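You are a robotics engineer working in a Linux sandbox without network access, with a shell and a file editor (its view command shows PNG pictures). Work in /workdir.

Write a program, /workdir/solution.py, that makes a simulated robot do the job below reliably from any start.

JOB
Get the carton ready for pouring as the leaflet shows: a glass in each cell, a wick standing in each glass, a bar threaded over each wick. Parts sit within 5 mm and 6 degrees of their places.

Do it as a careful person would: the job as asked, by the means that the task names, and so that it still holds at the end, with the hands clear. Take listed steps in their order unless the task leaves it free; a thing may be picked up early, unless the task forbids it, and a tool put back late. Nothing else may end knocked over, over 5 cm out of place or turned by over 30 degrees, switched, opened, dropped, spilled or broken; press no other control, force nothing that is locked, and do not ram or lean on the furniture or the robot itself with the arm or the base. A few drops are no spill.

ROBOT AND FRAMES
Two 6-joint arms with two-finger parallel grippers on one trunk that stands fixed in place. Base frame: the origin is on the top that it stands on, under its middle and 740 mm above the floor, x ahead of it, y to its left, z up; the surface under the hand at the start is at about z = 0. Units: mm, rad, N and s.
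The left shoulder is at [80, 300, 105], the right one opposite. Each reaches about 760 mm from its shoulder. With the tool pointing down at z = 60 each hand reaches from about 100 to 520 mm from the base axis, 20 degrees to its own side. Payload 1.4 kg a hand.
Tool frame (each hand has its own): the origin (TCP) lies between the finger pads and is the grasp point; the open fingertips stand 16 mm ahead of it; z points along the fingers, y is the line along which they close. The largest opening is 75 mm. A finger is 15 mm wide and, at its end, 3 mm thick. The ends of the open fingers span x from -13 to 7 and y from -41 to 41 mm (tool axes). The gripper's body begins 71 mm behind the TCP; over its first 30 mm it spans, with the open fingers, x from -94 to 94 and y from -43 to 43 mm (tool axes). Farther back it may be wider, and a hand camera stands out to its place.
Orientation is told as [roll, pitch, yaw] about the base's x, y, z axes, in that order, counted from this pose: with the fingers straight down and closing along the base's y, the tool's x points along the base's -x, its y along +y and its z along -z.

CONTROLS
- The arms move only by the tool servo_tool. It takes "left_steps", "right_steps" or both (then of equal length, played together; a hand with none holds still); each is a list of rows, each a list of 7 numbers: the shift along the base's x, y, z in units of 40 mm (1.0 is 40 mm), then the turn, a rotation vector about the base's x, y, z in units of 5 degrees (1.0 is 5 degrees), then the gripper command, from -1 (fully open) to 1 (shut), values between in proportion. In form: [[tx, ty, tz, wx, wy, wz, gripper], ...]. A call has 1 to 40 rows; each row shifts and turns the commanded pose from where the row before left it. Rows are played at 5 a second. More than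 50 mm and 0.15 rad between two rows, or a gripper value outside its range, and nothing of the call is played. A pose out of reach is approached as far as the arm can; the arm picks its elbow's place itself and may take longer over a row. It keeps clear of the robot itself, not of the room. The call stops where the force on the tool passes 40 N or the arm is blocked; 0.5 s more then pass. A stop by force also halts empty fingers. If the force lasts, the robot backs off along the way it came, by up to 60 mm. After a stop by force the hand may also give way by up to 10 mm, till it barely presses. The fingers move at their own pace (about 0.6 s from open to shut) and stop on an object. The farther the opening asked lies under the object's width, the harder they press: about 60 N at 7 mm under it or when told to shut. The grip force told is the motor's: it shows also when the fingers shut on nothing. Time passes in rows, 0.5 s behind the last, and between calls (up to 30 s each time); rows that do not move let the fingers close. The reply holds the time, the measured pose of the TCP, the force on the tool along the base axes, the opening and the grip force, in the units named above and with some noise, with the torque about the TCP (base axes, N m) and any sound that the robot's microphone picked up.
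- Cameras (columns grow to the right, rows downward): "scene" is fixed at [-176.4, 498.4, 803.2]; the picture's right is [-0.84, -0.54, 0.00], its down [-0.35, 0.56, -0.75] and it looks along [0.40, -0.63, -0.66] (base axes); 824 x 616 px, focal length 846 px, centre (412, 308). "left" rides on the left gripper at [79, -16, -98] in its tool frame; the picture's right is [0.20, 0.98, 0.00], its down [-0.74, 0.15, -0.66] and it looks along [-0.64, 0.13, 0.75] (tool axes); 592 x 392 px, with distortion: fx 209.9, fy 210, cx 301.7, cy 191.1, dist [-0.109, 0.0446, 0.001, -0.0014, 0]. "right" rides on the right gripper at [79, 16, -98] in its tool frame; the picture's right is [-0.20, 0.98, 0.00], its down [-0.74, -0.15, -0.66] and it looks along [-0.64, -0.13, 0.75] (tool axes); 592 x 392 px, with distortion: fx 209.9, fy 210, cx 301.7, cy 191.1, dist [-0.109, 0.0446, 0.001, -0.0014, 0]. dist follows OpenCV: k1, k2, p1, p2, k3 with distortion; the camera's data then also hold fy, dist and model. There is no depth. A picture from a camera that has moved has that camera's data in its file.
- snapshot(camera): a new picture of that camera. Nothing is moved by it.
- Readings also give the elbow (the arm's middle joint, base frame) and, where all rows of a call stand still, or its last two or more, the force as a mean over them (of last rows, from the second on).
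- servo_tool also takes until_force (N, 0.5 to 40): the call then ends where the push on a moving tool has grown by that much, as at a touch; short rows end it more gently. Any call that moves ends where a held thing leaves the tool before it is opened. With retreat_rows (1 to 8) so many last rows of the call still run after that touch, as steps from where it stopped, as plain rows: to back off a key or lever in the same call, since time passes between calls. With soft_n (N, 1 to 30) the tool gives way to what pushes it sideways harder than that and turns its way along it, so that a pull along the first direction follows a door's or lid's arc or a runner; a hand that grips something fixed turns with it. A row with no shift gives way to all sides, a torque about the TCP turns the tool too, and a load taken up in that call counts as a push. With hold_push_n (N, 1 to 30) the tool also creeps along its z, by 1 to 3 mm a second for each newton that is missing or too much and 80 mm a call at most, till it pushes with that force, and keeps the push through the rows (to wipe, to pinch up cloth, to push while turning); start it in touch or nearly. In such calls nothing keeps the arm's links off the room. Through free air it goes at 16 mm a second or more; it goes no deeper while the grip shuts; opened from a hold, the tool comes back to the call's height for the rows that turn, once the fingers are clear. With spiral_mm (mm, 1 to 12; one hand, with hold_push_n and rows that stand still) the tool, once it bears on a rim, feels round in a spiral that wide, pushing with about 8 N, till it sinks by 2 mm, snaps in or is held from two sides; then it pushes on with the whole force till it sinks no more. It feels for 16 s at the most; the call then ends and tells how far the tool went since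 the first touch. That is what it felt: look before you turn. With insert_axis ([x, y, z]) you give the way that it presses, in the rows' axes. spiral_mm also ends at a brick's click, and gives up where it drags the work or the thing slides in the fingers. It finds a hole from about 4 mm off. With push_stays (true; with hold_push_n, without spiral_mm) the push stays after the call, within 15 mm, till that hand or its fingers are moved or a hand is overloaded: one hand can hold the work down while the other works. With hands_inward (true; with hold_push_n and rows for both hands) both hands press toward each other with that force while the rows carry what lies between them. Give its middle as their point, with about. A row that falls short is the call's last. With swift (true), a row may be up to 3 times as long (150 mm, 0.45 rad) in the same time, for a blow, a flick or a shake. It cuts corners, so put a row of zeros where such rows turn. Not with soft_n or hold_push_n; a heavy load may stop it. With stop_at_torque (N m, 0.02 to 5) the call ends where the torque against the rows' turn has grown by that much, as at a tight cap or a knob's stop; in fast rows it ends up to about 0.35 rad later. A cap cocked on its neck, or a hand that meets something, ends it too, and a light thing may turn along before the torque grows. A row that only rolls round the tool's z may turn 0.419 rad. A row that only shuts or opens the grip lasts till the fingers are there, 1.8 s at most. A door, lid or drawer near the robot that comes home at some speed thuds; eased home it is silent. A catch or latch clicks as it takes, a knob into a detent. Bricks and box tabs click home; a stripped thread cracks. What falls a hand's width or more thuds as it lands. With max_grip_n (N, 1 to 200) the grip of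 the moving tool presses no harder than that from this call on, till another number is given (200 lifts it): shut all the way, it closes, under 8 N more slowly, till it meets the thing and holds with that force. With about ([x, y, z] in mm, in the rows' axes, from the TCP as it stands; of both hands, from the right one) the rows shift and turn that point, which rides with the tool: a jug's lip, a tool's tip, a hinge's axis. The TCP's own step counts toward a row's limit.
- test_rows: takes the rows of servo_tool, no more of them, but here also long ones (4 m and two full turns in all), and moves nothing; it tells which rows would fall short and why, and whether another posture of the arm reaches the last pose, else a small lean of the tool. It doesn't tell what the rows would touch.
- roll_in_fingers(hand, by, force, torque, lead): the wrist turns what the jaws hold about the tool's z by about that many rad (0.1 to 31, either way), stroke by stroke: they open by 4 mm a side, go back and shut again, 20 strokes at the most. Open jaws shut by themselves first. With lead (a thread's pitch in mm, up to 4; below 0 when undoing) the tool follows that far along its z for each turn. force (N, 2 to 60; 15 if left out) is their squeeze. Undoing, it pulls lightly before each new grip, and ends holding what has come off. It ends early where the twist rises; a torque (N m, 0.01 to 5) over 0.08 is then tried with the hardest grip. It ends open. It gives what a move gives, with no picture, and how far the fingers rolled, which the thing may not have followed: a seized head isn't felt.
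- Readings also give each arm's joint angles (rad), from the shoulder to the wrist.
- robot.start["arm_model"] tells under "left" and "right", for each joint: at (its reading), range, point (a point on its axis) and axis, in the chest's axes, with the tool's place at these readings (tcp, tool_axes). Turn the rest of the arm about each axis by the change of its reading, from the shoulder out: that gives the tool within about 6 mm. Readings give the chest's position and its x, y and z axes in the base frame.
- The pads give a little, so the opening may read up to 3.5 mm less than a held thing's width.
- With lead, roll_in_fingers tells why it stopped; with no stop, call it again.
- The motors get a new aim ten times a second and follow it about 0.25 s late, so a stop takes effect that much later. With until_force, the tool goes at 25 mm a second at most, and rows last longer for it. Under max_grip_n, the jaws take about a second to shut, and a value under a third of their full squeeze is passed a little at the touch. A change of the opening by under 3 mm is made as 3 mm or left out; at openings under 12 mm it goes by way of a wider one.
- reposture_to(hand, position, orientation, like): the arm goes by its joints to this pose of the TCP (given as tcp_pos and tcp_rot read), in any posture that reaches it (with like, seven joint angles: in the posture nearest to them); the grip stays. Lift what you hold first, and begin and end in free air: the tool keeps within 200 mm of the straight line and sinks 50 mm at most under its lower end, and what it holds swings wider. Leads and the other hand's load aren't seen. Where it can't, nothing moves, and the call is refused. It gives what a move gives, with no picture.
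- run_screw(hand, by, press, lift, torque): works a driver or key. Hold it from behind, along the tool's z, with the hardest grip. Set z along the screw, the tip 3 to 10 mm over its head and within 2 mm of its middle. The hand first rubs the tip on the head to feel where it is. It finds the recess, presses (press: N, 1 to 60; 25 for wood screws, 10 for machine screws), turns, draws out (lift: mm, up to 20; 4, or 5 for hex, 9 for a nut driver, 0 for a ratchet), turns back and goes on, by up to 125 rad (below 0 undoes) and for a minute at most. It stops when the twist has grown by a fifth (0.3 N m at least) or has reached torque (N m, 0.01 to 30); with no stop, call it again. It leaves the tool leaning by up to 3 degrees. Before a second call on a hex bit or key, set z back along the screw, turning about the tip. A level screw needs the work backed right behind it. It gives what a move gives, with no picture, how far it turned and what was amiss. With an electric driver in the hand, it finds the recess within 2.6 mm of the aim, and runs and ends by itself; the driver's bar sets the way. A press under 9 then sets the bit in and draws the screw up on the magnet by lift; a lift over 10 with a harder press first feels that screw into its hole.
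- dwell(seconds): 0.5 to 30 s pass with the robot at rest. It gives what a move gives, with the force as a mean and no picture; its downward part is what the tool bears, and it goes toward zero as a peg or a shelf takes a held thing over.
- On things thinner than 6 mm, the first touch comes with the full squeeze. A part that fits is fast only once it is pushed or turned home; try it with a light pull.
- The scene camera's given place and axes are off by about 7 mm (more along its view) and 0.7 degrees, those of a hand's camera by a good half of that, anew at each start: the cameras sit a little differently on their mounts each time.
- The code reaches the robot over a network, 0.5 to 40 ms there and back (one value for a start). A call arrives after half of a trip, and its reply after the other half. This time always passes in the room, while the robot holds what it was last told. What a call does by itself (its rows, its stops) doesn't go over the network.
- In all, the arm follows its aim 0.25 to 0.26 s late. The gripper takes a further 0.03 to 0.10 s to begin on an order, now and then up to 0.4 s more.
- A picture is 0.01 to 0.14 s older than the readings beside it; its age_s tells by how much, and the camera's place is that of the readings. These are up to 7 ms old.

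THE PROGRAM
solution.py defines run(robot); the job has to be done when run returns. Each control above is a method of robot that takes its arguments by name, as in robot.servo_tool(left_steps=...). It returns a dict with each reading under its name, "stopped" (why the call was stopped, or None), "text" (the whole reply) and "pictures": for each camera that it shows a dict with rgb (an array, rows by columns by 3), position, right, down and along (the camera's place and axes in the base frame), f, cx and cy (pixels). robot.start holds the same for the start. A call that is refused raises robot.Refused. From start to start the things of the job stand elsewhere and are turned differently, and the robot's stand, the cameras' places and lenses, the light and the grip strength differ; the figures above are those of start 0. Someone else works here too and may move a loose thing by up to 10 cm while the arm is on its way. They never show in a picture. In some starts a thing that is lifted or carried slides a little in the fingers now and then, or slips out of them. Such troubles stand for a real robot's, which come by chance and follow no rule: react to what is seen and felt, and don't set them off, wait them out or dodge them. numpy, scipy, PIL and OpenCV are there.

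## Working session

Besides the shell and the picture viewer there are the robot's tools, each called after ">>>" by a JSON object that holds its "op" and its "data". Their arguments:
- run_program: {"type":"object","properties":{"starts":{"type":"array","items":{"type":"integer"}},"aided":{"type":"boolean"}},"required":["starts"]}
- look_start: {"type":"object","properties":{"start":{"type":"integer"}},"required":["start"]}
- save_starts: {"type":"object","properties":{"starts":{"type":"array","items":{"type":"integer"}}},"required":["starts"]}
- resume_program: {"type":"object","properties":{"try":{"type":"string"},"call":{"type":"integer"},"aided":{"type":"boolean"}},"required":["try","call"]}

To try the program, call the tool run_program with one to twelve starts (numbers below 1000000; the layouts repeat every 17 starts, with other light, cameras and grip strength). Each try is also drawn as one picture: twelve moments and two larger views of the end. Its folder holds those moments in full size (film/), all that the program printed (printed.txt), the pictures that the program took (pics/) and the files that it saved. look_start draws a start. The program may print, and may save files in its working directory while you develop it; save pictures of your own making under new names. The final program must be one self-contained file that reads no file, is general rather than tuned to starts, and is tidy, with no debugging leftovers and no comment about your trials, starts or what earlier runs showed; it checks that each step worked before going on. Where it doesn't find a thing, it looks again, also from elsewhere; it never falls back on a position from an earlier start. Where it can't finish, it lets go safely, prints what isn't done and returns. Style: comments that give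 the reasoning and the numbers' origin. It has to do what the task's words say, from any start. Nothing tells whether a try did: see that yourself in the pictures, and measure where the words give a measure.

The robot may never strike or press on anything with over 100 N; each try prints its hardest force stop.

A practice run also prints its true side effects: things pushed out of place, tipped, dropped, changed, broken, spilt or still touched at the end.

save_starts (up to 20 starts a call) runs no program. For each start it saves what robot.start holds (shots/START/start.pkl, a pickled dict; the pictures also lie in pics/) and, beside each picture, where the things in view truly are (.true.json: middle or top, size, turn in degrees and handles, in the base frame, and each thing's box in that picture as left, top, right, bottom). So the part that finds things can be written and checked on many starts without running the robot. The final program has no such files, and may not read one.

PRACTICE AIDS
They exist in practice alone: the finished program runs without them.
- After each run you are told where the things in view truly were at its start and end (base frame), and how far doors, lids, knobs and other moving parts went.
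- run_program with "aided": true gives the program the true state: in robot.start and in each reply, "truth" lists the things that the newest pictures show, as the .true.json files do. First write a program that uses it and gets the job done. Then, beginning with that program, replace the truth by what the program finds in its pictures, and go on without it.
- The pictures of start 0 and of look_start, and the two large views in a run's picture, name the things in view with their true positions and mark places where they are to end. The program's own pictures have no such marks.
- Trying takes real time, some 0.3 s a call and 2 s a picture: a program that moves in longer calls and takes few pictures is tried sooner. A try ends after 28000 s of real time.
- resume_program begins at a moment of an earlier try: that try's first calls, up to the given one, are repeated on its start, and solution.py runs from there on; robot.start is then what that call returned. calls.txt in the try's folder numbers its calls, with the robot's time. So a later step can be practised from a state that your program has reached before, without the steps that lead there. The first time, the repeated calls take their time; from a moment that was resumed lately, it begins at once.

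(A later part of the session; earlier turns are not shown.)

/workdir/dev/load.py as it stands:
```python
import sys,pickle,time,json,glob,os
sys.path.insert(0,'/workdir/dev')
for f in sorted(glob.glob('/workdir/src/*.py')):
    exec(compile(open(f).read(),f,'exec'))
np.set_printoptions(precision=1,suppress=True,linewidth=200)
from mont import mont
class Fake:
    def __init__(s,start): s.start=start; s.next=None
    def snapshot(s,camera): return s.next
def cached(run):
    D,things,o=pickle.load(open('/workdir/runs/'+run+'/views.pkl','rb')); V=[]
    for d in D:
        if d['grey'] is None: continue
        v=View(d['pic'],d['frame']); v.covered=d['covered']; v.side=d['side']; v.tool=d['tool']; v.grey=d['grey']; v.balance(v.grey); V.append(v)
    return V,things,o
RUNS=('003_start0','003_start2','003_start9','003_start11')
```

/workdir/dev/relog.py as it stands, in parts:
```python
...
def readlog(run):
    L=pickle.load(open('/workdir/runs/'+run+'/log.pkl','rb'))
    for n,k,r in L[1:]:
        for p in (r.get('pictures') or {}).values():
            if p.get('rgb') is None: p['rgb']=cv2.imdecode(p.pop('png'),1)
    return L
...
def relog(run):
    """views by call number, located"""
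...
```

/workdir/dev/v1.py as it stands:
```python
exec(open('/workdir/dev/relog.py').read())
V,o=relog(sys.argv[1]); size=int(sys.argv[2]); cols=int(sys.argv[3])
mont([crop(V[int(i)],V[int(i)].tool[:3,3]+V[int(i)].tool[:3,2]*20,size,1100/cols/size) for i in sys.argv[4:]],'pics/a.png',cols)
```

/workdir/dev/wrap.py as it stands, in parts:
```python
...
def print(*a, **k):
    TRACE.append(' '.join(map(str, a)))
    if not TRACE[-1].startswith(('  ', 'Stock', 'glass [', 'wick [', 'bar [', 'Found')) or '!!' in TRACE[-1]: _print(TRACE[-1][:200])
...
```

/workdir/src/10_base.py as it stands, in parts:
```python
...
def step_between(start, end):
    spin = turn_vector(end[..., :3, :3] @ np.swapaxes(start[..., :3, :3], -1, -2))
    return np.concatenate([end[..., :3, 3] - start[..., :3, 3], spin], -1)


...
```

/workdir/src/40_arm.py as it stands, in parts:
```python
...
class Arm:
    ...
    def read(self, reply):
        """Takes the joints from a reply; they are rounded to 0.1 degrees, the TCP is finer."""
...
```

>>> {"op": "run_program", "data": {"starts": [0,1,3,4,5,6], "aided": true}}

```text
start 0: the program ran to its end; ended at 394 s after 207 calls; force stops 0; side effects: none; picture: runs/006_start0/film.png
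truly, at the start (base frame, mm): petal glass middle [248.0, 32.0, 43.0], turned -2.0 degrees; long wick middle [225.0, -365.0, 59.0], turned -90.0 degrees; centring bar middle [225.0, -465.0, 28.0], turned -90.0 degrees; petal glass middle [156.0, 25.0, 43.0], turned 49.0 degrees; long wick middle [285.0, -365.0, 59.0], turned -90.0 degrees; centring bar middle [285.0, -465.0, 28.0], turned -90.0 degrees; petal glass middle [313.0, 172.0, 43.0], turned 80.0 degrees; long wick middle [345.0, -365.0, 59.0], turned -90.0 degrees; centring bar middle [345.0, -465.0, 28.0], turned -90.0 degrees; petal glass middle [410.0, -97.0, 43.0], turned -88.0 degrees; long wick middle [405.0, -365.0, 59.0], turned -90.0 degrees; centring bar middle [405.0, -465.0, 28.0], turned -90.0 degrees; pouring carton middle [315.0, -170.0, 30.0], turned -90.0 degrees; dark grey work board middle [315.0, -170.0, 14.0], turned -90.0 degrees; wicking leaflet middle [590.0, -198.0, 133.0], turned -90.0 degrees
truly, at the end (base frame, mm): petal glass middle [315.0, -264.0, 46.0], turned -45.0 degrees; long wick middle [225.0, -365.0, 59.0], turned -90.0 degrees; centring bar middle [225.0, -465.0, 28.0], turned -90.0 degrees; petal glass middle [314.0, -140.0, 46.0], turned 45.0 degrees; long wick middle [285.0, -365.0, 59.0], turned -90.0 degrees; centring bar middle [285.0, -465.0, 28.0], turned -90.0 degrees; petal glass middle [315.0, -77.0, 46.0], turned 45.0 degrees; long wick middle [345.0, -365.0, 59.0], turned -90.0 degrees; centring bar middle [345.0, -465.0, 28.0], turned -90.0 degrees; petal glass middle [316.0, -200.0, 46.0], turned -45.0 degrees; long wick middle [405.0, -365.0, 59.0], turned -90.0 degrees; centring bar middle [405.0, -465.0, 28.0], turned -90.0 degrees; pouring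 carton middle [315.0, -170.0, 30.0], turned -90.0 degrees; dark grey work board middle [315.0, -170.0, 14.0], turned -90.0 degrees; wicking leaflet middle [590.0, -198.0, 133.0], turned -90.0 degrees
Trouble: the fingers missed the wick
Trouble: the fingers missed the wick
Trouble: the fingers missed the wick
Trouble: the fingers missed the wick
calls 208 pictures 76 clock 394.4 cpu 52

start 1: the program ran to its end; ended at 380 s after 200 calls; force stops 0; side effects: none; picture: runs/006_start1/film.png
truly, at the start (base frame, mm): petal glass middle [219.0, 134.0, 43.0], turned 166.0 degrees; long wick middle [275.0, -315.0, 59.0], turned -90.0 degrees; centring bar middle [275.0, -415.0, 28.0], turned -90.0 degrees; petal glass middle [278.0, -164.0, 43.0], turned -120.0 degrees; long wick middle [335.0, -315.0, 59.0], turned -90.0 degrees; centring bar middle [335.0, -415.0, 28.0], turned -90.0 degrees; petal glass middle [389.0, 207.0, 43.0], turned 160.0 degrees; long wick middle [395.0, -315.0, 59.0], turned -90.0 degrees; centring bar middle [395.0, -415.0, 28.0], turned -90.0 degrees; petal glass middle [494.0, -183.0, 43.0], turned -73.0 degrees; long wick middle [455.0, -315.0, 59.0], turned -90.0 degrees; centring bar middle [455.0, -415.0, 28.0], turned -90.0 degrees; pouring carton middle [365.0, -120.0, 30.0], turned -90.0 degrees; dark grey work board middle [365.0, -120.0, 14.0], turned -90.0 degrees; wicking leaflet middle [640.0, -129.0, 133.0], turned -91.0 degrees
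truly, at the end (base frame, mm): petal glass middle [365.0, -148.0, 46.0], turned 90.0 degrees; long wick middle [275.0, -315.0, 59.0], turned -90.0 degrees; centring bar middle [275.0, -415.0, 28.0], turned -90.0 degrees; petal glass middle [364.0, -212.0, 46.0], turned -45.0 degrees; long wick middle [335.0, -315.0, 59.0], turned -90.0 degrees; centring bar middle [335.0, -415.0, 28.0], turned -90.0 degrees; petal glass middle [363.0, -27.0, 46.0], turned 135.0 degrees; long wick middle [395.0, -315.0, 59.0], turned -90.0 degrees; centring bar middle [395.0, -415.0, 28.0], turned -90.0 degrees; petal glass middle [366.0, -88.0, 46.0], turned -90.0 degrees; long wick middle [455.0, -315.0, 59.0], turned -90.0 degrees; centring bar middle [455.0, -415.0, 28.0], turned -90.0 degrees; pouring carton middle [365.0, -120.0, 30.0], turned -90.0 degrees; dark grey work board middle [365.0, -120.0, 14.0], turned -90.0 degrees; wicking leaflet middle [640.0, -129.0, 133.0], turned -91.0 degrees
Trouble: a glass is missing
Trouble: the fingers missed the wick
Trouble: the fingers missed the wick
Trouble: the fingers missed the wick
calls 201 pictures 74 clock 379.8 cpu 47

start 3: the program ran to its end; ended at 517 s after 287 calls; force stops 0; side effects: none; picture: runs/006_start3/film.png
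truly, at the start (base frame, mm): petal glass middle [258.0, 211.0, 21.0], turned 172.0 degrees; long wick middle [275.0, -415.0, 59.0], turned -90.0 degrees; centring bar middle [275.0, -515.0, 28.0], turned -90.0 degrees; petal glass middle [266.0, -89.0, 43.0], turned 87.0 degrees; long wick middle [335.0, -415.0, 59.0], turned -90.0 degrees; centring bar middle [335.0, -515.0, 28.0], turned -90.0 degrees; petal glass middle [496.0, 122.0, 43.0], turned 104.0 degrees; long wick middle [395.0, -415.0, 59.0], turned -90.0 degrees; centring bar middle [395.0, -515.0, 28.0], turned -90.0 degrees; petal glass middle [364.0, -10.0, 43.0], turned -58.0 degrees; long wick middle [455.0, -415.0, 59.0], turned -90.0 degrees; centring bar middle [455.0, -515.0, 28.0], turned -90.0 degrees; pouring carton middle [365.0, -220.0, 30.0], turned -90.0 degrees; dark grey work board middle [365.0, -220.0, 14.0], turned -90.0 degrees
truly, at the end (base frame, mm): petal glass middle [364.0, -188.0, 46.0], turned 46.0 degrees; long wick middle [275.0, -415.0, 59.0], turned -90.0 degrees; centring bar middle [275.0, -515.0, 28.0], turned -90.0 degrees; petal glass middle [367.0, -312.0, 46.0], turned 45.0 degrees; long wick middle [335.0, -415.0, 59.0], turned -90.0 degrees; centring bar middle [335.0, -515.0, 28.0], turned -90.0 degrees; petal glass middle [364.0, -126.0, 46.0], turned 44.0 degrees; long wick middle [395.0, -415.0, 59.0], turned -90.0 degrees; centring bar middle [395.0, -515.0, 28.0], turned -90.0 degrees; petal glass middle [364.0, -250.0, 46.0], turned 90.0 degrees; long wick middle [455.0, -415.0, 59.0], turned -90.0 degrees; centring bar middle [455.0, -515.0, 28.0], turned -90.0 degrees; pouring carton middle [365.0, -220.0, 30.0], turned -90.0 degrees; dark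 grey work board middle [365.0, -220.0, 14.0], turned -90.0 degrees; wicking leaflet middle [637.0, -199.0, 133.0], turned -90.0 degrees
Trouble: a glass is missing
Trouble: a glass is missing
Trouble: the glass is not seen in the fingers
Recovering: the glass is not seen where it was put
Trouble: the fingers missed the wick
calls 288 pictures 111 clock 516.9 cpu 52

start 4: the program ran to its end; ended at 383 s after 203 calls; force stops 0; side effects: none; picture: runs/006_start4/film.png
truly, at the start (base frame, mm): petal glass middle [285.0, 36.0, 43.0], turned -14.0 degrees; long wick middle [225.0, -365.0, 59.0], turned -90.0 degrees; centring bar middle [225.0, -465.0, 28.0], turned -90.0 degrees; petal glass middle [195.0, -89.0, 43.0], turned 178.0 degrees; long wick middle [285.0, -365.0, 59.0], turned -90.0 degrees; centring bar middle [285.0, -465.0, 28.0], turned -90.0 degrees; petal glass middle [330.0, 141.0, 43.0], turned 62.0 degrees; long wick middle [345.0, -365.0, 59.0], turned -90.0 degrees; centring bar middle [345.0, -465.0, 28.0], turned -90.0 degrees; petal glass middle [396.0, -157.0, 43.0], turned -164.0 degrees; long wick middle [405.0, -365.0, 59.0], turned -90.0 degrees; centring bar middle [405.0, -465.0, 28.0], turned -90.0 degrees; pouring carton middle [315.0, -170.0, 30.0], turned -90.0 degrees; dark grey work board middle [315.0, -170.0, 14.0], turned -90.0 degrees
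truly, at the end (base frame, mm): petal glass middle [315.0, -201.0, 46.0], turned 45.0 degrees; long wick middle [225.0, -365.0, 59.0], turned -90.0 degrees; centring bar middle [225.0, -465.0, 28.0], turned -90.0 degrees; petal glass middle [315.0, -139.0, 46.0], turned -135.0 degrees; long wick middle [285.0, -365.0, 59.0], turned -90.0 degrees; centring bar middle [285.0, -465.0, 28.0], turned -90.0 degrees; petal glass middle [315.0, -77.0, 46.0], turned 0.0 degrees; long wick middle [345.0, -365.0, 59.0], turned -90.0 degrees; centring bar middle [345.0, -465.0, 28.0], turned -90.0 degrees; petal glass middle [314.0, -263.0, 46.0], turned -180.0 degrees; long wick middle [405.0, -365.0, 59.0], turned -90.0 degrees; centring bar middle [405.0, -465.0, 28.0], turned -90.0 degrees; pouring carton middle [315.0, -170.0, 30.0], turned -90.0 degrees; dark grey work board middle [315.0, -170.0, 14.0], turned -90.0 degrees; wicking leaflet middle [585.0, -170.0, 133.0], turned -90.0 degrees
Trouble: the fingers missed the wick
Trouble: the fingers missed the wick
Trouble: the fingers missed the wick
Trouble: the fingers missed the wick
calls 204 pictures 76 clock 383.0 cpu 52

start 5: the program ran to its end; ended at 155 s after 85 calls; force stops 0; side effects: petal glass3 is still touched; picture: runs/006_start5/film.png
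truly, at the start (base frame, mm): petal glass middle [279.0, -1.0, 43.0], turned -43.0 degrees; long wick middle [275.0, -365.0, 59.0], turned -90.0 degrees; centring bar middle [275.0, -465.0, 28.0], turned -90.0 degrees; petal glass middle [285.0, -127.0, 43.0], turned 138.0 degrees; long wick middle [335.0, -365.0, 59.0], turned -90.0 degrees; centring bar middle [335.0, -465.0, 28.0], turned -90.0 degrees; petal glass middle [407.0, 89.0, 43.0], turned -145.0 degrees; long wick middle [395.0, -365.0, 59.0], turned -90.0 degrees; centring bar middle [395.0, -465.0, 28.0], turned -90.0 degrees; petal glass middle [499.0, -13.0, 43.0], turned -91.0 degrees; long wick middle [455.0, -365.0, 59.0], turned -90.0 degrees; centring bar middle [455.0, -465.0, 28.0], turned -90.0 degrees; pouring carton middle [365.0, -170.0, 30.0], turned -90.0 degrees; dark grey work board middle [365.0, -170.0, 14.0], turned -90.0 degrees
truly, at the end (base frame, mm): petal glass middle [367.0, -200.0, 46.0], turned -90.0 degrees; centring bar middle [275.0, -465.0, 28.0], turned -90.0 degrees; petal glass middle [364.0, -264.0, 46.0], turned 45.0 degrees; centring bar middle [335.0, -465.0, 28.0], turned -90.0 degrees; petal glass middle [407.0, 89.0, 43.0], turned -145.0 degrees; centring bar middle [395.0, -465.0, 28.0], turned -90.0 degrees; petal glass middle [510.0, -12.0, 46.0], turned -86.0 degrees; centring bar middle [455.0, -465.0, 28.0], turned -90.0 degrees; wicking leaflet middle [635.0, -170.0, 133.0], turned -90.0 degrees; pouring carton middle [365.0, -170.0, 30.0], turned -90.0 degrees; dark grey work board middle [365.0, -170.0, 14.0], turned -90.0 degrees
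Trouble: the glass is not where it was
ine 807, in open_to
    self.play_rows([self.joints + self.lead.mean(0)] * 3)
    ~~~~~~~~~~~~~~^^^^^^^^^^^^^^^^^^^^^^^^^^^^^^^^^^^^^^^
  File "solution.py", line 728, in play_rows
    reply = self.robot.servo_tool(**{self.side + "_steps": rows[first:first + 40]}, **options)
  File "solution.py", line 1652, in call
    r = getattr(s.r, name)(**k)
           ~~~~~~~~~~~~^^
Refused: -1.0026666666666664 is not a number from -1 to 1

calls 85 pictures 34 clock 154.5 cpu 24

start 6: the program ran to its end; ended at 375 s after 201 calls; force stops 0; side effects: none; picture: runs/006_start6/film.png
truly, at the start (base frame, mm): petal glass middle [222.0, 173.0, 43.0], turned 135.0 degrees; long wick middle [275.0, -365.0, 59.0], turned -90.0 degrees; centring bar middle [275.0, -465.0, 28.0], turned -90.0 degrees; petal glass middle [306.0, 14.0, 43.0], turned 128.0 degrees; long wick middle [335.0, -365.0, 59.0], turned -90.0 degrees; centring bar middle [335.0, -465.0, 28.0], turned -90.0 degrees; petal glass middle [483.0, 148.0, 43.0], turned -166.0 degrees; long wick middle [395.0, -365.0, 59.0], turned -90.0 degrees; centring bar middle [395.0, -465.0, 28.0], turned -90.0 degrees; petal glass middle [494.0, -210.0, 43.0], turned 99.0 degrees; long wick middle [455.0, -365.0, 59.0], turned -90.0 degrees; centring bar middle [455.0, -465.0, 28.0], turned -90.0 degrees; pouring carton middle [365.0, -170.0, 30.0], turned -90.0 degrees; dark grey work board middle [365.0, -170.0, 14.0], turned -90.0 degrees
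truly, at the end (base frame, mm): petal glass middle [365.0, -138.0, 46.0], turned 46.0 degrees; long wick middle [275.0, -365.0, 59.0], turned -90.0 degrees; centring bar middle [275.0, -465.0, 28.0], turned -90.0 degrees; petal glass middle [365.0, -201.0, 46.0], turned -179.0 degrees; long wick middle [335.0, -365.0, 59.0], turned -90.0 degrees; centring bar middle [335.0, -465.0, 28.0], turned -90.0 degrees; petal glass middle [366.0, -76.0, 46.0], turned 135.0 degrees; long wick middle [395.0, -365.0, 59.0], turned -90.0 degrees; centring bar middle [395.0, -465.0, 28.0], turned -90.0 degrees; petal glass middle [365.0, -262.0, 46.0], turned 90.0 degrees; long wick middle [455.0, -365.0, 59.0], turned -90.0 degrees; centring bar middle [455.0, -465.0, 28.0], turned -90.0 degrees; pouring carton middle [365.0, -170.0, 30.0], turned -90.0 degrees; dark grey work board middle [365.0, -170.0, 14.0], turned -90.0 degrees; wicking leaflet middle [635.0, -170.0, 133.0], turned -90.0 degrees
Trouble: the glass is not where it was
Trouble: the fingers missed the wick
Trouble: the fingers missed the wick
Trouble: the fingers missed the wick
calls 202 pictures 75 clock 375.2 cpu 49
```

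```bash
cd /workdir; cat runs/006_start0/trace.txt | cut -c1-220; python3 - <<'E'
import pickle
L=pickle.load(open('runs/006_start0/log.pkl','rb'))
for i,(n,k,r) in enumerate(L):
    if n=='servo_tool' and 'max_grip_n' in k:
        print(i, k['max_grip_n'], r['left_finger_gap'], r['right_finger_gap'], r['right_grip_force'], L[i+1][2].get('right_finger_gap'))
print(L[-1][2]['text'])
E
```

```text
Found [('glass', [-67.0, 202.0, 43.0], np.float64(0.0), np.float64(0.9)), ('glass', [-2.1, 342.0, 43.0], np.float64(0.0), np.float64(0.78)), ('glass', [-159.1, 195.0, 43.0], np.float64(0.0), np.float64(0.68)), ('glass', 
Found [('wick', [-30.2, -195.0, 59.0], np.float64(0.0), np.float64(0.66)), ('wick', [29.7, -195.0, 59.0], np.float64(0.0), np.float64(0.64)), ('wick', [-90.4, -195.4, 59.0], np.float64(0.0), np.float64(0.57)), ('wick', [
Found [('bar', [-89.9, -295.2, 27.9], np.float64(0.0), np.float64(0.94)), ('bar', [29.9, -295.0, 28.0], np.float64(0.0), np.float64(0.88)), ('bar', [-30.1, -295.1, 28.0], np.float64(0.0), np.float64(0.88)), ('bar', [90.1
glass [-159.1  195.    43. ] right 3.3 [ 0. 31. 46.]
    #36 glass ok 0.98 at [-159.   194.9   43. ] moved [ 0.1 -0.1 -0. ] tilt 0 yaw 4 err [-0.  -0.1 -0. ] true tilt 0 yaw 49
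    #38 glass ok 1.00 at [-159.   194.9   43. ] moved [ 0. -0.  0.] tilt 0 yaw 4 err [ 0.  -0.1 -0. ] true tilt 0 yaw 49
    #45 glass ok 0.90 at [-159.4  192.9   62.1] moved [0.2 0.1 0.1] tilt 3 yaw 3 err [-0.4 -0.1  0.1] true tilt 4 yaw 48
    #47 glass ok 0.93 at [-6.3 27.  92.2] moved [ 0.2 -0.   0.2] tilt 9 yaw -0 err [-0.3  0.  -0.8] true tilt 9 yaw 45
    #49 glass ok 0.93 at [-3.8 28.6 83.9] moved [ 0.2 -0.   0.2] tilt 7 yaw -0 err [-0.8  0.6 -0.1] true tilt 8 yaw 45
    #54 glass ok 1.00 at [ 0.6 30.3 51.7] moved [0.3 0.2 0.2] tilt 2 yaw 1 err [-0.4  0.3 -0.3] true tilt 2 yaw 46
    #56 glass ok 0.97 at [-1.4 30.8 45.4] moved [0.3 0.2 0.2] tilt 0 yaw -0 err [-0.4  0.8 -0.6] true tilt 0 yaw 45
    #59 glass ok 0.98 at [-1.5 30.2 46. ] moved [-0.1 -0.6 -0. ] tilt 0 yaw 0 err [-0.5  0.2 -0. ] true tilt 0 yaw 45
glass [-67. 202.  43.] right 3.3 [  0. -93.  46.]
    #62 glass ok 1.00 at [-67.1 201.9  43. ] moved [-0.1 -0.1  0. ] tilt 0 yaw -2 err [-0.1 -0.1  0. ] true tilt 0 yaw -2
    #64 glass ok 1.00 at [-67.1 201.9  43. ] moved [ 0. -0.  0.] tilt 0 yaw -2 err [-0.1 -0.1  0. ] true tilt 0 yaw -2
    #68 glass ok 1.00 at [-67.4 200.1  64.3] moved [-0.1 -0.2  0.1] tilt 3 yaw -3 err [-0.4  0.1  0.3] true tilt 3 yaw -2
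    #70 glass ok 0.94 at [ -7.2 -94.5  89.1] moved [-0.3 -0.2  0. ] tilt 10 yaw -45 err [-0.2  0.5  0.1] true tilt 10 yaw -45
    #72 glass ok 0.94 at [ -5.9 -94.9  83.2] moved [-0.4 -0.2  0. ] tilt 9 yaw -45 err [0.1 0.1 0.2] true tilt 9 yaw -45
    #74 glass ok 1.00 at [ -0.2 -94.7  50.8] moved [-0.4 -0.2  0.1] tilt 2 yaw -46 err [-0.2  0.3 -0.2] true tilt 2 yaw -46
    #76 glass ok 1.00 at [ -0.2 -93.7  45.8] moved [-0.4 -0.2  0.1] tilt 0 yaw -45 err [-0.2  0.3 -0.2] true tilt 0 yaw -45
    #79 glass ok 1.00 at [ -0.2 -93.5  46. ] moved [-0.   0.2 -0. ] tilt 0 yaw -45 err [-0.2  0.5 -0. ] true tilt 0 yaw -45
glass [95.2 72.6 43. ] right 3.5 [  0. -31.  46.]
    #82 glass ok 1.00 at [95.1 72.6 43. ] moved [-0.1  0.   0. ] tilt 0 yaw 47 err [ 0.1 -0.4  0. ] true tilt 0 yaw -88
    #84 glass ok 0.94 at [95.  72.7 43. ] moved [-0.1  0.1  0. ] tilt 0 yaw 47 err [ 0.  -0.3  0. ] true tilt 0 yaw -88
    #88 glass ok 0.78 at [93.4 71.8 62. ] moved [ 0.7 -0.2  0.3] tilt 3 yaw 47 err [ 0.4 -0.2 -0. ] true tilt 3 yaw -88
    #90 glass ok 0.94 at [ -6.3 -32.   94.8] moved [0.4 0.2 0.3] tilt 10 yaw 90 err [-0.3 -0.  -0.2] true tilt 10 yaw -46
    #93 glass ok 0.87 at [ -4.5 -33.1  87.1] moved [0.3 0.2 0.3] tilt 9 yaw 91 err [-0.5 -0.1  0.1] true tilt 9 yaw -45
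    #96 glass ok 1.00 at [ -0.5 -30.9  51.9] moved [0.5 0.3 0.2] tilt 2 yaw 90 err [-0.5  0.1 -0.1] true tilt 2 yaw -45
    #99 glass ok 1.00 at [  0.9 -30.5  45.8] moved [0.5 0.3 0.2] tilt 0 yaw 90 err [-0.1 -0.5 -0.2] true tilt 1 yaw -45
    #102 glass ok 1.00 at [  0.9 -30.2  46. ] moved [ 0.   0.3 -0. ] tilt 0 yaw 90 err [-0.1 -0.2 -0. ] true tilt 0 yaw -45
glass [ -2.1 342.   43. ] left 4.0 [ 0. 93. 46.]
    #105 glass ok 0.98 at [ -2.  342.   43.1] moved [ 0.1 -0.   0. ] tilt 0 yaw -10 err [ 0.  -0.   0.1] true tilt 0 yaw 80
    #107 glass ok 0.96 at [ -2.  342.   43.1] moved [ 0. -0.  0.] tilt 0 yaw -10 err [ 0.  -0.   0.1] true tilt 0 yaw 80
    #111 glass ok 1.00 at [ -3.5 343.4  64.9] moved [-0.1 -0.7  0.6] tilt 5 yaw -10 err [ 0.5  0.4 -0.1] true tilt 5 yaw 80
    #113 glass ok 0.94 at [-3.3 95.7 94.3] moved [-0.3 -0.5  0.5] tilt 6 yaw -45 err [ 0.7 -0.3 -0.7] true tilt 6 yaw 45
    #115 glass ok 0.81 at [-2.5 96.1 87.1] moved [-0.4 -0.5  0.6] tilt 5 yaw -44 err [ 0.5  0.1 -0.9] true tilt 5 yaw 45
    #117 glass ok 1.00 at [-0.3 93.8 53.4] moved [-0.3 -0.6  0.5] tilt 1 yaw -46 err [ 0.7 -0.2 -0.6] true tilt 1 yaw 44
    #119 glass ok 1.00 at [-0.2 93.  45.7] moved [-0.4 -0.6  0.5] tilt 0 yaw -45 err [-0.2 -0.  -0.3] true tilt 0 yaw 45
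    #122 glass ok 0.98 at [-0.4 93.3 46. ] moved [-0.2  0.3 -0. ] tilt 0 yaw -45 err [-0.4  0.3 -0. ] true tilt 0 yaw 45
Stock: [('glass', [-0.3, -93.5, 45.9]), ('glass', [-0.4, 93.3, 46.0]), ('glass', [-1.4, 30.1, 46.2]), ('glass', [1.1, -29.9, 46.0])]
wick [ -90.  -195.    59.2] right 0.7 [-0.7 30.5 69. ]
    #135 wick ok 0.97 at [ -90.2 -195.1   59.1] moved [-0.1 -0.1 -0.1] tilt 0 yaw -14 err [-0.2 -0.1  0.1] true tilt 0 yaw -90
    #137 wick ok 0.93 at [ -90.2 -195.1   59.1] moved [-0. -0. -0.] tilt 0 yaw -14 err [-0.2 -0.1  0.1] true tilt 0 yaw -90
Trouble: the fingers missed the wick
Found [('wick', [-90.1, -195.1, 59.1], np.float64(0.0), np.float64(0.56))]
wick [ -90.1 -195.1   59.1] right 0.7 [ -0.2 -93.2  69. ]
    #154 wick ok 1.00 at [ -90.1 -195.2   59.1] moved [ 0. -0.  0.] tilt 0 yaw -16 err [-0.1 -0.2  0.1] true tilt 0 yaw -90
    #156 wick ok 0.92 at [ -90.1 -195.1   59.1] moved [ 0.   0.1 -0. ] tilt 0 yaw -16 err [-0.1 -0.1  0.1] true tilt 0 yaw -90
Trouble: the fingers missed the wick
Found [('wick', [-90.2, -195.1, 59.1], np.float64(0.0), np.float64(0.59))]
wick [ -90.2 -195.1   59.1] right 0.7 [ -0.2 -93.2  69. ]
    #172 wick ok 0.95 at [ -90.2 -195.1   59.1] moved [-0. -0.  0.] tilt 0 yaw -17 err [-0.2 -0.1  0.1] true tilt 0 yaw -90
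    #174 wick ok 0.97 at [ -90.1 -195.2   59.1] moved [ 0. -0.  0.] tilt 0 yaw -17 err [-0.1 -0.2  0.1] true tilt 0 yaw -90
Trouble: the fingers missed the wick
Found [('wick', [-90.0, -195.0, 59.0], np.float64(0.0), np.float64(0.53))]
wick [ -90. -195.   59.] right 0.7 [ -0.1 -93.2  69. ]
    #191 wick ok 0.97 at [ -90.1 -195.1   59. ] moved [-0.1 -0.1 -0. ] tilt 0 yaw -11 err [-0.1 -0.1  0. ] true tilt 0 yaw -90
    #193 wick ok 0.97 at [ -90.1 -195.2   59. ] moved [ 0.  -0.1  0. ] tilt 0 yaw -11 err [-0.1 -0.2  0. ] true tilt 0 yaw -90
Trouble: the fingers missed the wick
Found [('wick', [-90.2, -195.1, 59.1], np.float64(0.0), np.float64(0.61))]
calls 208 pictures 76 clock 394.4 cpu 52
43 25 75.0 55.0 0.0 48.8
66 25 75.0 53.6 0.1 49.1
86 25 75.0 55.0 0.1 49.0
109 25 55.0 64.0 0.0 64.0
140 12 63.8 21.0 0.0 25.9
158 12 63.8 20.0 0.1 25.9
177 12 63.8 21.0 0.0 25.9
195 12 63.8 19.5 0.1 25.4
clock: 394.4
left_tcp_pos: [301.2, 393.4, 217.9]
left_tcp_rot: [0.05, -0.654, 0.304]
left_contact_force: [-0.5, 0.4, 0.4]
left_wrist_torque: [-0.02, 0.01, -0.01]
left_finger_gap: 63.8
left_grip_force: 0.1
left_joint angles: [-0.349, -0.426, 0.0, 1.873, 1.038, 1.593, -0.037]
left_elbow: [-23.8, 270.1, 346.1]
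right_tcp_pos: [284.8, -385.7, 206.7]
right_tcp_rot: [-0.028, -0.562, -0.326]
right_contact_force: [0.1, 0.9, -1.3]
right_wrist_torque: [0.01, 0.03, 0.01]
right_finger_gap: 74.7
right_grip_force: 0.1
right_joint angles: [-0.349, -0.417, 0.0, 1.876, 1.121, 1.587, -0.019]
right_elbow: [-21.8, -270.2, 346.1]
right joints allow a turn about the tool's z of: [2.269, -2.094]
chest position: [0.1, 0.1, 104.9]
chest axes: [[1.0, 0.0, 0.0], [0.0, 1.0, 0.0], [0.0, 0.0, 1.0]]
```

```bash
cd /workdir; for k in 1 3 5 6; do echo == $k; grep -v 'glass ok [01]\.[089]\|wick ok' runs/006_start$k/trace.txt | sed 's/np.float64//g' | cut -c1-260 | head -32; done
```

```text
== 1
Found [('glass', [23.9, 327.2, 43.0], (0.0), (0.87)), ('glass', [-87.0, -44.0, 42.9], (0.0), (0.75)), ('glass', [-145.9, 254.0, 43.0], (0.0), (0.72))]
Found [('wick', [-30.2, -195.0, 59.1], (0.0), (0.63)), ('wick', [29.9, -195.3, 59.0], (0.0), (0.57)), ('wick', [-90.2, -194.9, 59.1], (0.0), (0.56)), ('wick', [89.9, -195.3, 59.0], (0.0), (0.42))]
Found [('bar', [-89.8, -295.0, 27.8], (0.0), (0.96)), ('bar', [-29.9, -294.9, 28.1], (0.0), (0.94)), ('bar', [29.9, -295.0, 28.1], (0.0), (0.92)), ('bar', [90.0, -295.2, 28.1], (0.0), (0.89))]
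glass [-87.  -44.   42.9] right 3.1 [  0. -93.  46.]
glass [-145.9  254.    43. ] right 3.8 [  0. -31.  46.]
    #59 glass ok 0.75 at [-145.8  254.    42.9] moved [-0. -0. -0.] tilt 0 yaw 31 err [ 0.2  0.  -0.1] true tilt 0 yaw 166
    #65 glass ok 0.71 at [-145.8  250.5   60.1] moved [-0.8  0.1  0.4] tilt 3 yaw 31 err [ 1.2  0.5 -0.9] true tilt 2 yaw 166
glass [ 23.9 327.2  43. ] left 4.2 [ 0. 93. 46.]
Trouble: a glass is missing
Found [('glass', [-1.6, 92.9, 45.9], (0.0), (0.66)), ('glass', [129.8, -63.0, 43.1], (0.0), (0.29))]
glass [129.8 -63.   43.1] right 3.7 [ 0. 31. 46.]
Stock: [('glass', [-0.8, -92.5, 46.1]), ('glass', [0.0, -28.5, 46.0]), ('glass', [-1.8, 92.8, 46.1]), ('glass', [0.7, 31.5, 46.0])]
wick [ -90.2 -194.9   59.1] right 0.5 [ -0.4 -92.8  69. ]
Trouble: the fingers missed the wick
Found [('wick', [-90.2, -195.1, 59.1], (0.0), (0.51))]
wick [ -90.2 -195.1   59.1] right 0.5 [ -0.3 -92.7  69. ]
Trouble: the fingers missed the wick
Found [('wick', [-90.1, -195.0, 59.0], (0.0), (0.59))]
wick [ -90.1 -195.    59. ] right 0.5 [ -0.3 -92.6  69. ]
Trouble: the fingers missed the wick
Found [('wick', [-90.3, -195.1, 59.1], (0.0), (0.49))]
calls 201 pictures 74 clock 379.8 cpu 47
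== 3
Found [('glass', [-0.9, 210.2, 43.0], (0.0), (0.81)), ('glass', [-99.0, 131.3, 43.0], (0.0), (0.8)), ('glass', [131.4, 342.4, 43.2], (0.0), (0.55))]
Found [('wick', [-90.1, -195.0, 59.0], (0.0), (0.77)), ('wick', [29.6, -195.1, 59.1], (0.0), (0.69)), ('wick', [-30.1, -195.1, 59.0], (0.0), (0.62)), ('wick', [89.4, -195.2, 59.2], (0.0), (0.61))]
Found [('bar', [-89.7, -295.2, 27.7], (0.0), (0.94)), ('bar', [30.0, -294.9, 27.9], (0.0), (0.9)), ('bar', [-29.8, -295.0, 27.9], (0.0), (0.89)), ('bar', [90.0, -295.2, 28.0], (0.0), (0.85))]
glass [-99.  131.3  43. ] right 3.2 [  0. -93.  46.]
glass [ -0.9 210.2  43. ] right 3.4 [  0. -31.  46.]
glass [131.4 342.4  43.2] left 6.5 [ 0. 93. 46.]
    #94 glass ok 0.59 at [-2.1 96.1 91.5] moved [ 0.4 -0.3  0.6] tilt 6 yaw -48 err [-0.1 -0.9  0.5] true tilt 5 yaw 45
    #96 glass ok 0.73 at [-3.2 96.7 84.8] moved [-0.3 -0.1  0.1] tilt 3 yaw -42 err [-0.2 -0.3 -0.2] true tilt 3 yaw 47
Trouble: a glass is missing
Found [('glass', [-1.0, 94.3, 46.0], (0.0), (0.78))]
Found []
Trouble: a glass is missing
Found [('glass', [-107.4, 431.2, 21.6], (1.47), (0.28))]
glass [-107.4  431.2   21.6] left 8.7 [ 0. 31. 46.]
    #165 glass ok 0.52 at [-107.1  431.2   21.6] moved [ 0.3 -0.   0. ] tilt 84 yaw 143 err [-0.1  0.2  0.6] true tilt 84 yaw 172
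    #167 glass ok 0.54 at [-106.7  431.4   21.5] moved [ 0.4  0.2 -0. ] tilt 84 yaw 143 err [0.3 0.4 0.5] true tilt 84 yaw 172
    #172 glass LOST 0.48 at [-110.4  433.6   43. ] moved [0. 0. 0.] tilt 86 yaw 131 err [0.6 0.6 1. ] true tilt 86 yaw 174
Trouble: the glass is not seen in the fingers
    #173 glass ok 0.52 at [-109.7  433.6   43. ] moved [ 0.5 -0.1  0. ] tilt 86 yaw 135 err [1.3 0.6 1. ] true tilt 86 yaw 174
    #179 glass ok 0.67 at [-121.5  202.8   57.1] moved [-0.2  0.1  1.2] tilt 2 yaw -60 err [ 1.5 -0.2  1.1] true tilt 3 yaw -15
    #197 glass LOST 0.48 at [-120.5  199.1   43. ] moved [0. 0. 0.] tilt 0 yaw -61 err [ 0.5 -0.9  0. ] true tilt 0 yaw -16
Recovering: the glass is not seen where it was put
Found []
Found [('glass', [-121.0, 200.4, 43.3], (0.0), (0.75))]
glass [-121.   200.4   43.3] right 3.2 [ 0. 31. 46.]
Stock: [('glass', [-0.6, -29.8, 45.9]), ('glass', [1.7, -92.4, 46.0]), ('glass', [-1.0, 94.2, 46.1]), ('glass', [-1.0, 31.7, 46.0])]
wick [ -90.1 -195.    59. ] right 0.6 [ -0.3 -30.4  69. ]
Trouble: the fingers missed the wick
Found [('wick', [-90.3, -195.1, 59.1], (0.0), (0.65))]
calls 288 pictures 111 clock 516.9 cpu 52
== 5
Found [('glass', [-86.1, 169.0, 43.1], (0.0), (0.89)), ('glass', [-80.0, 43.1, 42.9], (0.0), (0.84)), ('glass', [42.0, 259.0, 43.0], (0.0), (0.79)), ('glass', [134.6, 156.4, 42.9], (0.0), (0.47))]
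Found [('wick', [-90.1, -195.2, 59.1], (0.0), (0.74)), ('wick', [29.7, -195.2, 59.1], (0.0), (0.72)), ('wick', [-30.0, -195.2, 59.1], (0.0), (0.66)), ('wick', [89.8, -195.2, 59.0], (0.0), (0.61))]
Found [('bar', [-90.0, -295.0, 28.0], (0.0), (0.92)), ('bar', [-30.0, -294.9, 28.0], (0.0), (0.9)), ('bar', [29.9, -295.1, 28.1], (0.0), (0.9)), ('bar', [89.9, -295.4, 28.0], (0.0), (0.89))]
glass [-80.   43.1  42.9] right 3.1 [  0. -93.  46.]
glass [-86.1 169.   43.1] right 3.1 [  0. -31.  46.]
glass [134.6 156.4  42.9] right 5.1 [ 0. 31. 46.]
    #84 glass LOST 0.21 at [134.3 156.7  43. ] moved [0. 0. 0.] tilt 0 yaw -0 err [-10.7  -1.3  -3. ] true tilt 19 yaw -86
Trouble: the glass is not where it was
Traceback (most recent call last):
  File "solution.py", line 1621, in do
    self.move_one(kind)
    ~~~~~~~~~~~~~^^^^^^
  File "solution.py", line 1585, in move_one
    self.pick(arm, part, grip)
    ~~~~~~~~~^^^^^^^^^^^^^^^^^
  File "solution.py", line 1477, in pick
    raise Trouble(f"the {part} is not where it was")
<run_path>.Trouble: the glass is not where it was

During handling of the above exception, another exception occurred:

Traceback (most recent call last):
  File "solution.py", line 1681, in run
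    try: _run(ROBOT)
         ~~~~^^^^^^^
  File "solution.py", line 1632, in run
    Job(robot).do()
    ~~~~~~~~~~~~~^^
  File "solution.py", line 1625, in do
    self.recover()
    ~~~~~~~~~~~~^^
  File "solution.py", line 1599, in recover
== 6
Found [('glass', [-59.1, 184.0, 43.2], (0.0), (0.83)), ('glass', [118.1, 318.2, 43.1], (0.0), (0.58)), ('glass', [-142.9, 343.1, 43.4], (0.0), (0.57)), ('glass', [129.0, -41.3, 43.1], (0.0), (0.34))]
Found [('wick', [30.0, -195.2, 59.0], (0.0), (0.68)), ('wick', [-90.0, -194.9, 59.1], (0.0), (0.59)), ('wick', [-30.3, -194.9, 59.1], (0.0), (0.56)), ('wick', [90.4, -195.3, 58.9], (0.0), (0.54))]
Found [('bar', [-89.8, -295.0, 27.9], (0.0), (0.93)), ('bar', [-29.8, -294.9, 28.0], (0.0), (0.9)), ('bar', [29.9, -294.9, 28.1], (0.0), (0.89)), ('bar', [90.0, -295.2, 28.0], (0.0), (0.87))]
glass [-59.1 184.   43.2] right 3.3 [  0. -31.  46.]
glass [129.  -41.3  43.1] right 3.7 [  0. -93.  46.]
glass [-142.9  343.1   43.4] right 4.5 [ 0. 31. 46.]
    #78 glass LOST 0.12 at [-142.9  343.1   43.4] moved [0. 0. 0.] tilt 0 yaw -0 err [-64.9  48.1   0.4] true tilt 0 yaw 125
Trouble: the glass is not where it was
Found [('glass', [-77.3, 294.5, 43.0], (0.0), (0.89))]
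glass [-77.3 294.5  43. ] right 4.1 [ 0. 31. 46.]
glass [118.1 318.2  43.1] left 5.1 [ 0. 93. 46.]
Stock: [('glass', [-0.3, -31.5, 46.1]), ('glass', [1.2, 93.7, 45.9]), ('glass', [0.4, -91.7, 46.1]), ('glass', [0.3, 31.8, 46.1])]
wick [ -90.  -194.9   59.1] right 0.5 [  0.2 -92.3  69. ]
Trouble: the fingers missed the wick
Found [('wick', [-90.0, -195.1, 59.0], (0.0), (0.64))]
wick [ -90.  -195.1   59. ] right 0.5 [  0.2 -92.5  69. ]
Trouble: the fingers missed the wick
Found [('wick', [-90.0, -195.0, 59.0], (0.0), (0.54))]
wick [ -90. -195.   59.] right 0.5 [  0.2 -92.5  69. ]
Trouble: the fingers missed the wick
Found [('wick', [-90.1, -195.0, 59.1], (0.0), (0.63))]
calls 202 pictures 75 clock 375.2 cpu 49
```

```bash
cd /workdir; ls runs/006_start5 runs/006_start5/film; tail -12 runs/006_start5/calls.txt | cut -c1-250; ls runs/006_start5/pics | tail -4
```

```text
runs/006_start5:
calls.txt
film
film.png
log.pkl
pics
printed.txt
solution.py
trace.txt

runs/006_start5/film:
00_0s.png
01_14s.png
02_30s.png
03_36s.png
04_48s.png
05_61s.png
06_81s.png
07_95s.png
08_116s.png
09_124s.png
10_141s.png
11_155s.png
73 139.3 s servo_tool
74 139.3 s snapshot
75 141.1 s servo_tool
76 141.1 s snapshot
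77 142.3 s servo_tool
78 145.1 s servo_tool
79 145.1 s snapshot
80 146.7 s servo_tool
81 151.7 s servo_tool
82 151.7 s snapshot
83 154.5 s servo_tool
84 154.5 s snapshot
101_right.json
101_right.png
103_right.json
103_right.png
```

View /workdir/runs/006_start5/film.png

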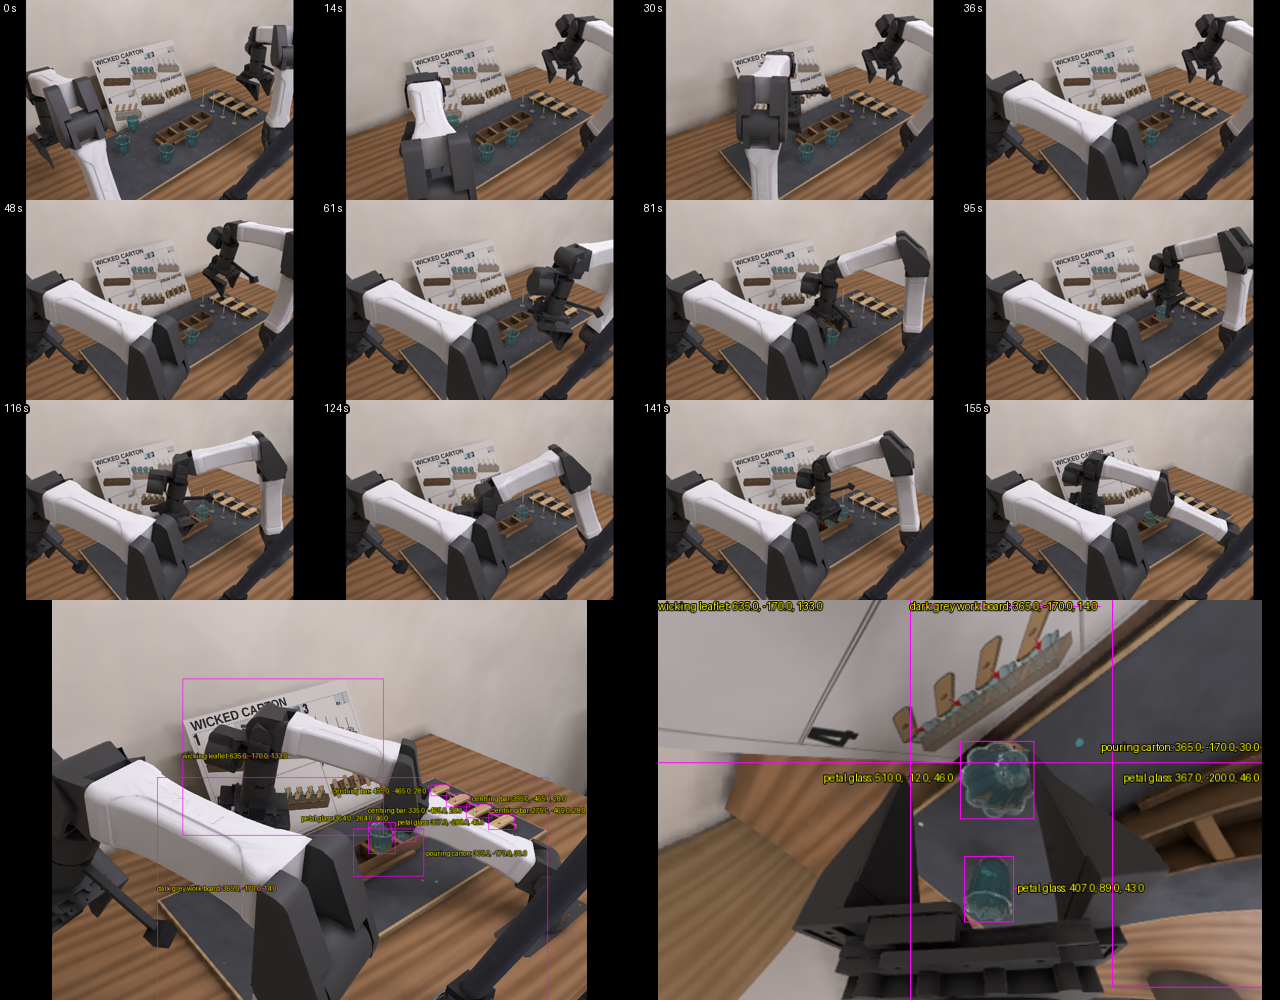

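```bash
cd /workdir; export OMP_NUM_THREADS=1; grep '#8[0-9]' runs/006_start5/trace.txt; cat > dev/r1.py <<'E'
exec(open('/workdir/dev/relog.py').read())
V,o=relog(sys.argv[1]); L=readlog(sys.argv[1])
for i in V.ids:
    if int(sys.argv[2])<=i<=int(sys.argv[3]):
        d=V.D[i]; print(i,d['side'],d['located'],d['count'],'%.2f'%d['share'],'tool',d['tool'][:3,3],'z',(d['tool'][:3,2]*100).round(),'corr',step_between(d['expected'],d['frame'])*[1,1,1,1e3,1e3,1e3],'sd',np.sqrt(np.diag(d['spread']))*[1,1,1,1e3,1e3,1e3],'q',d['joints'].round(2).tolist())
E
python3 dev/r1.py 006_start5 70 90; python3 dev/v1.py 006_start5 300 2 82 84
```

```text
    #82 glass ok 0.94 at [134.3 156.7  43. ] moved [-0.3  0.3  0.1] tilt 0 yaw -0 err [ 0.3 -0.3 -0. ] true tilt 0 yaw -91
    #84 glass LOST 0.21 at [134.3 156.7  43. ] moved [0. 0. 0.] tilt 0 yaw -0 err [-10.7  -1.3  -3. ] true tilt 19 yaw -86
71 right True 225 0.97 tool [ -6.6 -35.3 104.3] z [ 12.  -4. -99.] corr [-0.1  0.2 -0.3  0.6  0.9  1.9] sd [0.1 0.2 0.1 0.8 0.6 0.7] q [0.49, 0.09, 1.82, 1.08, 1.63, -1.09]
74 right True 176 0.86 tool [ -0.8 -35.4  72. ] z [   1.   -8. -100.] corr [ 0.1 -0.4 -0.4  1.5  0.1 -0.6] sd [0.1 0.2 0.1 0.9 0.5 0.7] q [0.47, 0.23, 1.79, 1.09, 1.61, -1.1]
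76 right True 153 0.81 tool [  1.6 -33.8  67. ] z [   1.   -8. -100.] corr [ 0.5 -0.3 -0.2  1.4 -2.1  0.2] sd [0.1 0.2 0.1 0.9 0.6 0.9] q [0.47, 0.24, 1.79, 1.08, 1.61, -1.1]
79 right True 278 0.90 tool [  1.5 -33.9 108.6] z [ 14.  -4. -99.] corr [-0.2 -0.3 -0.1  0.9 -0.7 -1. ] sd [0.1 0.2 0.1 0.9 0.6 0.6] q [0.49, 0.1, 1.79, 1.08, 1.63, -1.09]
82 right True 186 0.99 tool [140.4 154.7 107.4] z [ 16.   1. -99.] corr [-1.2 -0.3 -1.3 -3.5  1.5  3.5] sd [0.2 0.4 0.3 1.5 1.1 0.8] q [0.68, 0.88, 0.63, 1.42, 1.62, -1.95]
84 right True 84 0.72 tool [171.6 170.6  97.2] z [ 25.   3. -97.] corr [-0.3 -0.3 -2.7  0.1  0.7 -5. ] sd [0.3 0.6 0.4 2.1 1.8 1.2] q [0.68, 1.0, 0.48, 1.37, 1.66, -1.93]
```

View /workdir/pics/a.png

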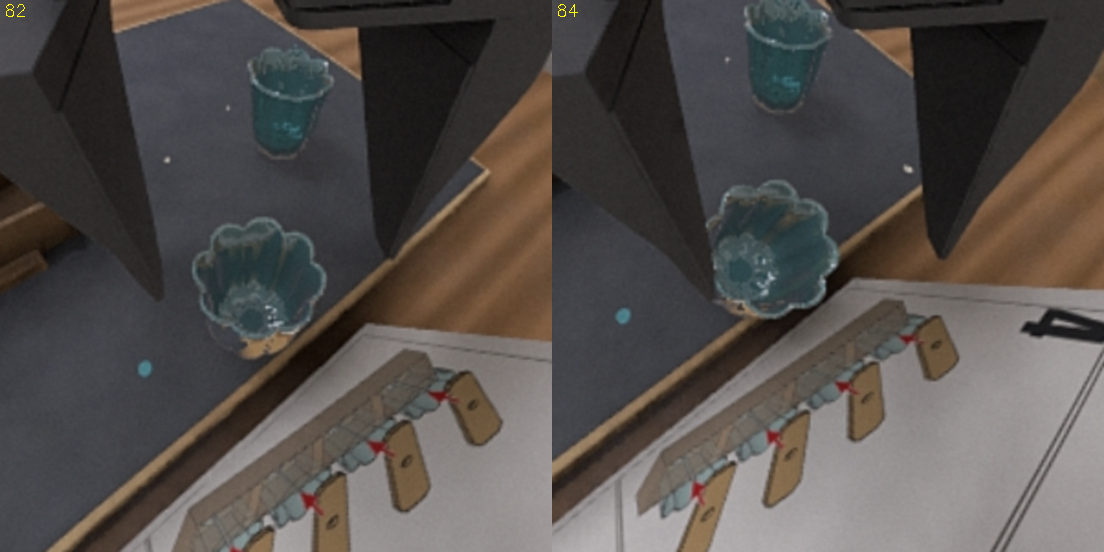

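```bash
cd /workdir; export OMP_NUM_THREADS=1; cat > dev/r2.py <<'E'
exec(open('/workdir/dev/relog.py').read())
L=readlog(sys.argv[1]); np.set_printoptions(precision=2)
for i in map(int,sys.argv[2:]):
    n,k,r=L[i]
    if n!='servo_tool': continue
    s=[x for x in k if x.endswith('_steps')][0]; side=s[:-6]; R=np.array(k[s])
    print(i,side,len(R),'sum',R[:,:3].sum(0)*40,R[:,3:6].sum(0)*5,'grip',R[-1,6],{a:b for a,b in k.items() if a!=s})
    if len(sys.argv)<5: print(np.c_[R[:,:3]*40,R[:,3:6]*5])
    print('   ',[ (a[len(side)+1:],r[a]) for a in r if a.startswith(side)][:7], r['stopped'], [l for l in r['text'].split('\n') if not l.startswith(('left','right','chest','clock'))])
E
python3 dev/r2.py 006_start5 81 83
```

```text
81 right 15 sum [134.25 189.72  -0.07] [-7.82 -3.54 60.28] grip -1.0 {}
[[ 0.19  3.66 -2.65  0.    1.14  1.02]
 [ 8.17  9.91  3.91 -0.15 -0.33  2.89]
 [15.24 20.66  7.14 -0.32 -0.69  5.78]
 [13.68 21.68  6.25 -0.33 -0.73  5.78]
 [12.   22.56  5.37 -0.34 -0.76  5.77]
 [14.94 15.9   0.98 -0.95 -0.16  5.35]
 [14.08 15.64 -0.64 -0.97 -0.13  5.33]
 [12.87 15.68 -2.04 -0.95 -0.14  5.33]
 [11.56 15.61 -3.4  -0.93 -0.14  5.34]
 [10.17 15.42 -4.7  -0.91 -0.14  5.34]
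 [ 8.7  15.12 -5.94 -0.89 -0.15  5.35]
 [ 7.17 14.71 -7.11 -0.87 -0.15  5.35]
 [ 2.99  7.16 -3.97 -0.43 -0.07  2.68]
 [ 0.    0.    0.    0.    0.    0.  ]
 [ 2.49 -3.98  6.74  0.22 -1.09 -1.04]]
    [('tcp_pos', [503.3, -4.3, 116.2]), ('tcp_rot', [-0.176, 0.122, 2.613]), ('contact_force', [-0.9, -0.4, -0.1]), ('wrist_torque', [0.04, -0.05, 0.01]), ('finger_gap', 75.1), ('grip_force', 0.0), ('joint angles', [0.681, 0.883, 0.0, 0.635, 1.415, 1.621, -1.948])] None []
83 right 11 sum [  0.36   1.15 -35.57] [-2.43  4.14 -1.16] grip -1.0 {}
[[ 3.42 -0.99 -3.33  0.71  0.44 -1.25]
 [-0.21 -0.17 -2.88 -0.24  0.37 -0.08]
 [-0.47 -0.39 -5.75 -0.48  0.73 -0.17]
 [-3.82  4.83 -5.75 -0.48  0.73  0.51]
 [-0.65  0.06 -5.75 -0.48  0.72 -0.11]
 [-0.6   0.1  -5.75 -0.48  0.72 -0.11]
 [-0.63  0.06 -5.68 -0.47  0.71 -0.11]
 [-0.6   0.07 -5.52 -0.46  0.69 -0.1 ]
 [-0.34  0.   -2.77 -0.23  0.35 -0.05]
 [ 0.    0.    0.    0.    0.    0.  ]
 [ 4.25 -2.42  7.61  0.17 -1.33  0.31]]
    [('tcp_pos', [534.0, 9.6, 108.7]), ('tcp_rot', [-0.244, 0.185, 2.571]), ('contact_force', [-1.6, -2.6, 2.8]), ('wrist_torque', [0.03, -0.12, -0.02]), ('finger_gap', 75.1), ('grip_force', 0.0), ('joint angles', [0.679, 0.998, 0.0, 0.482, 1.37, 1.663, -1.93])] None []
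```

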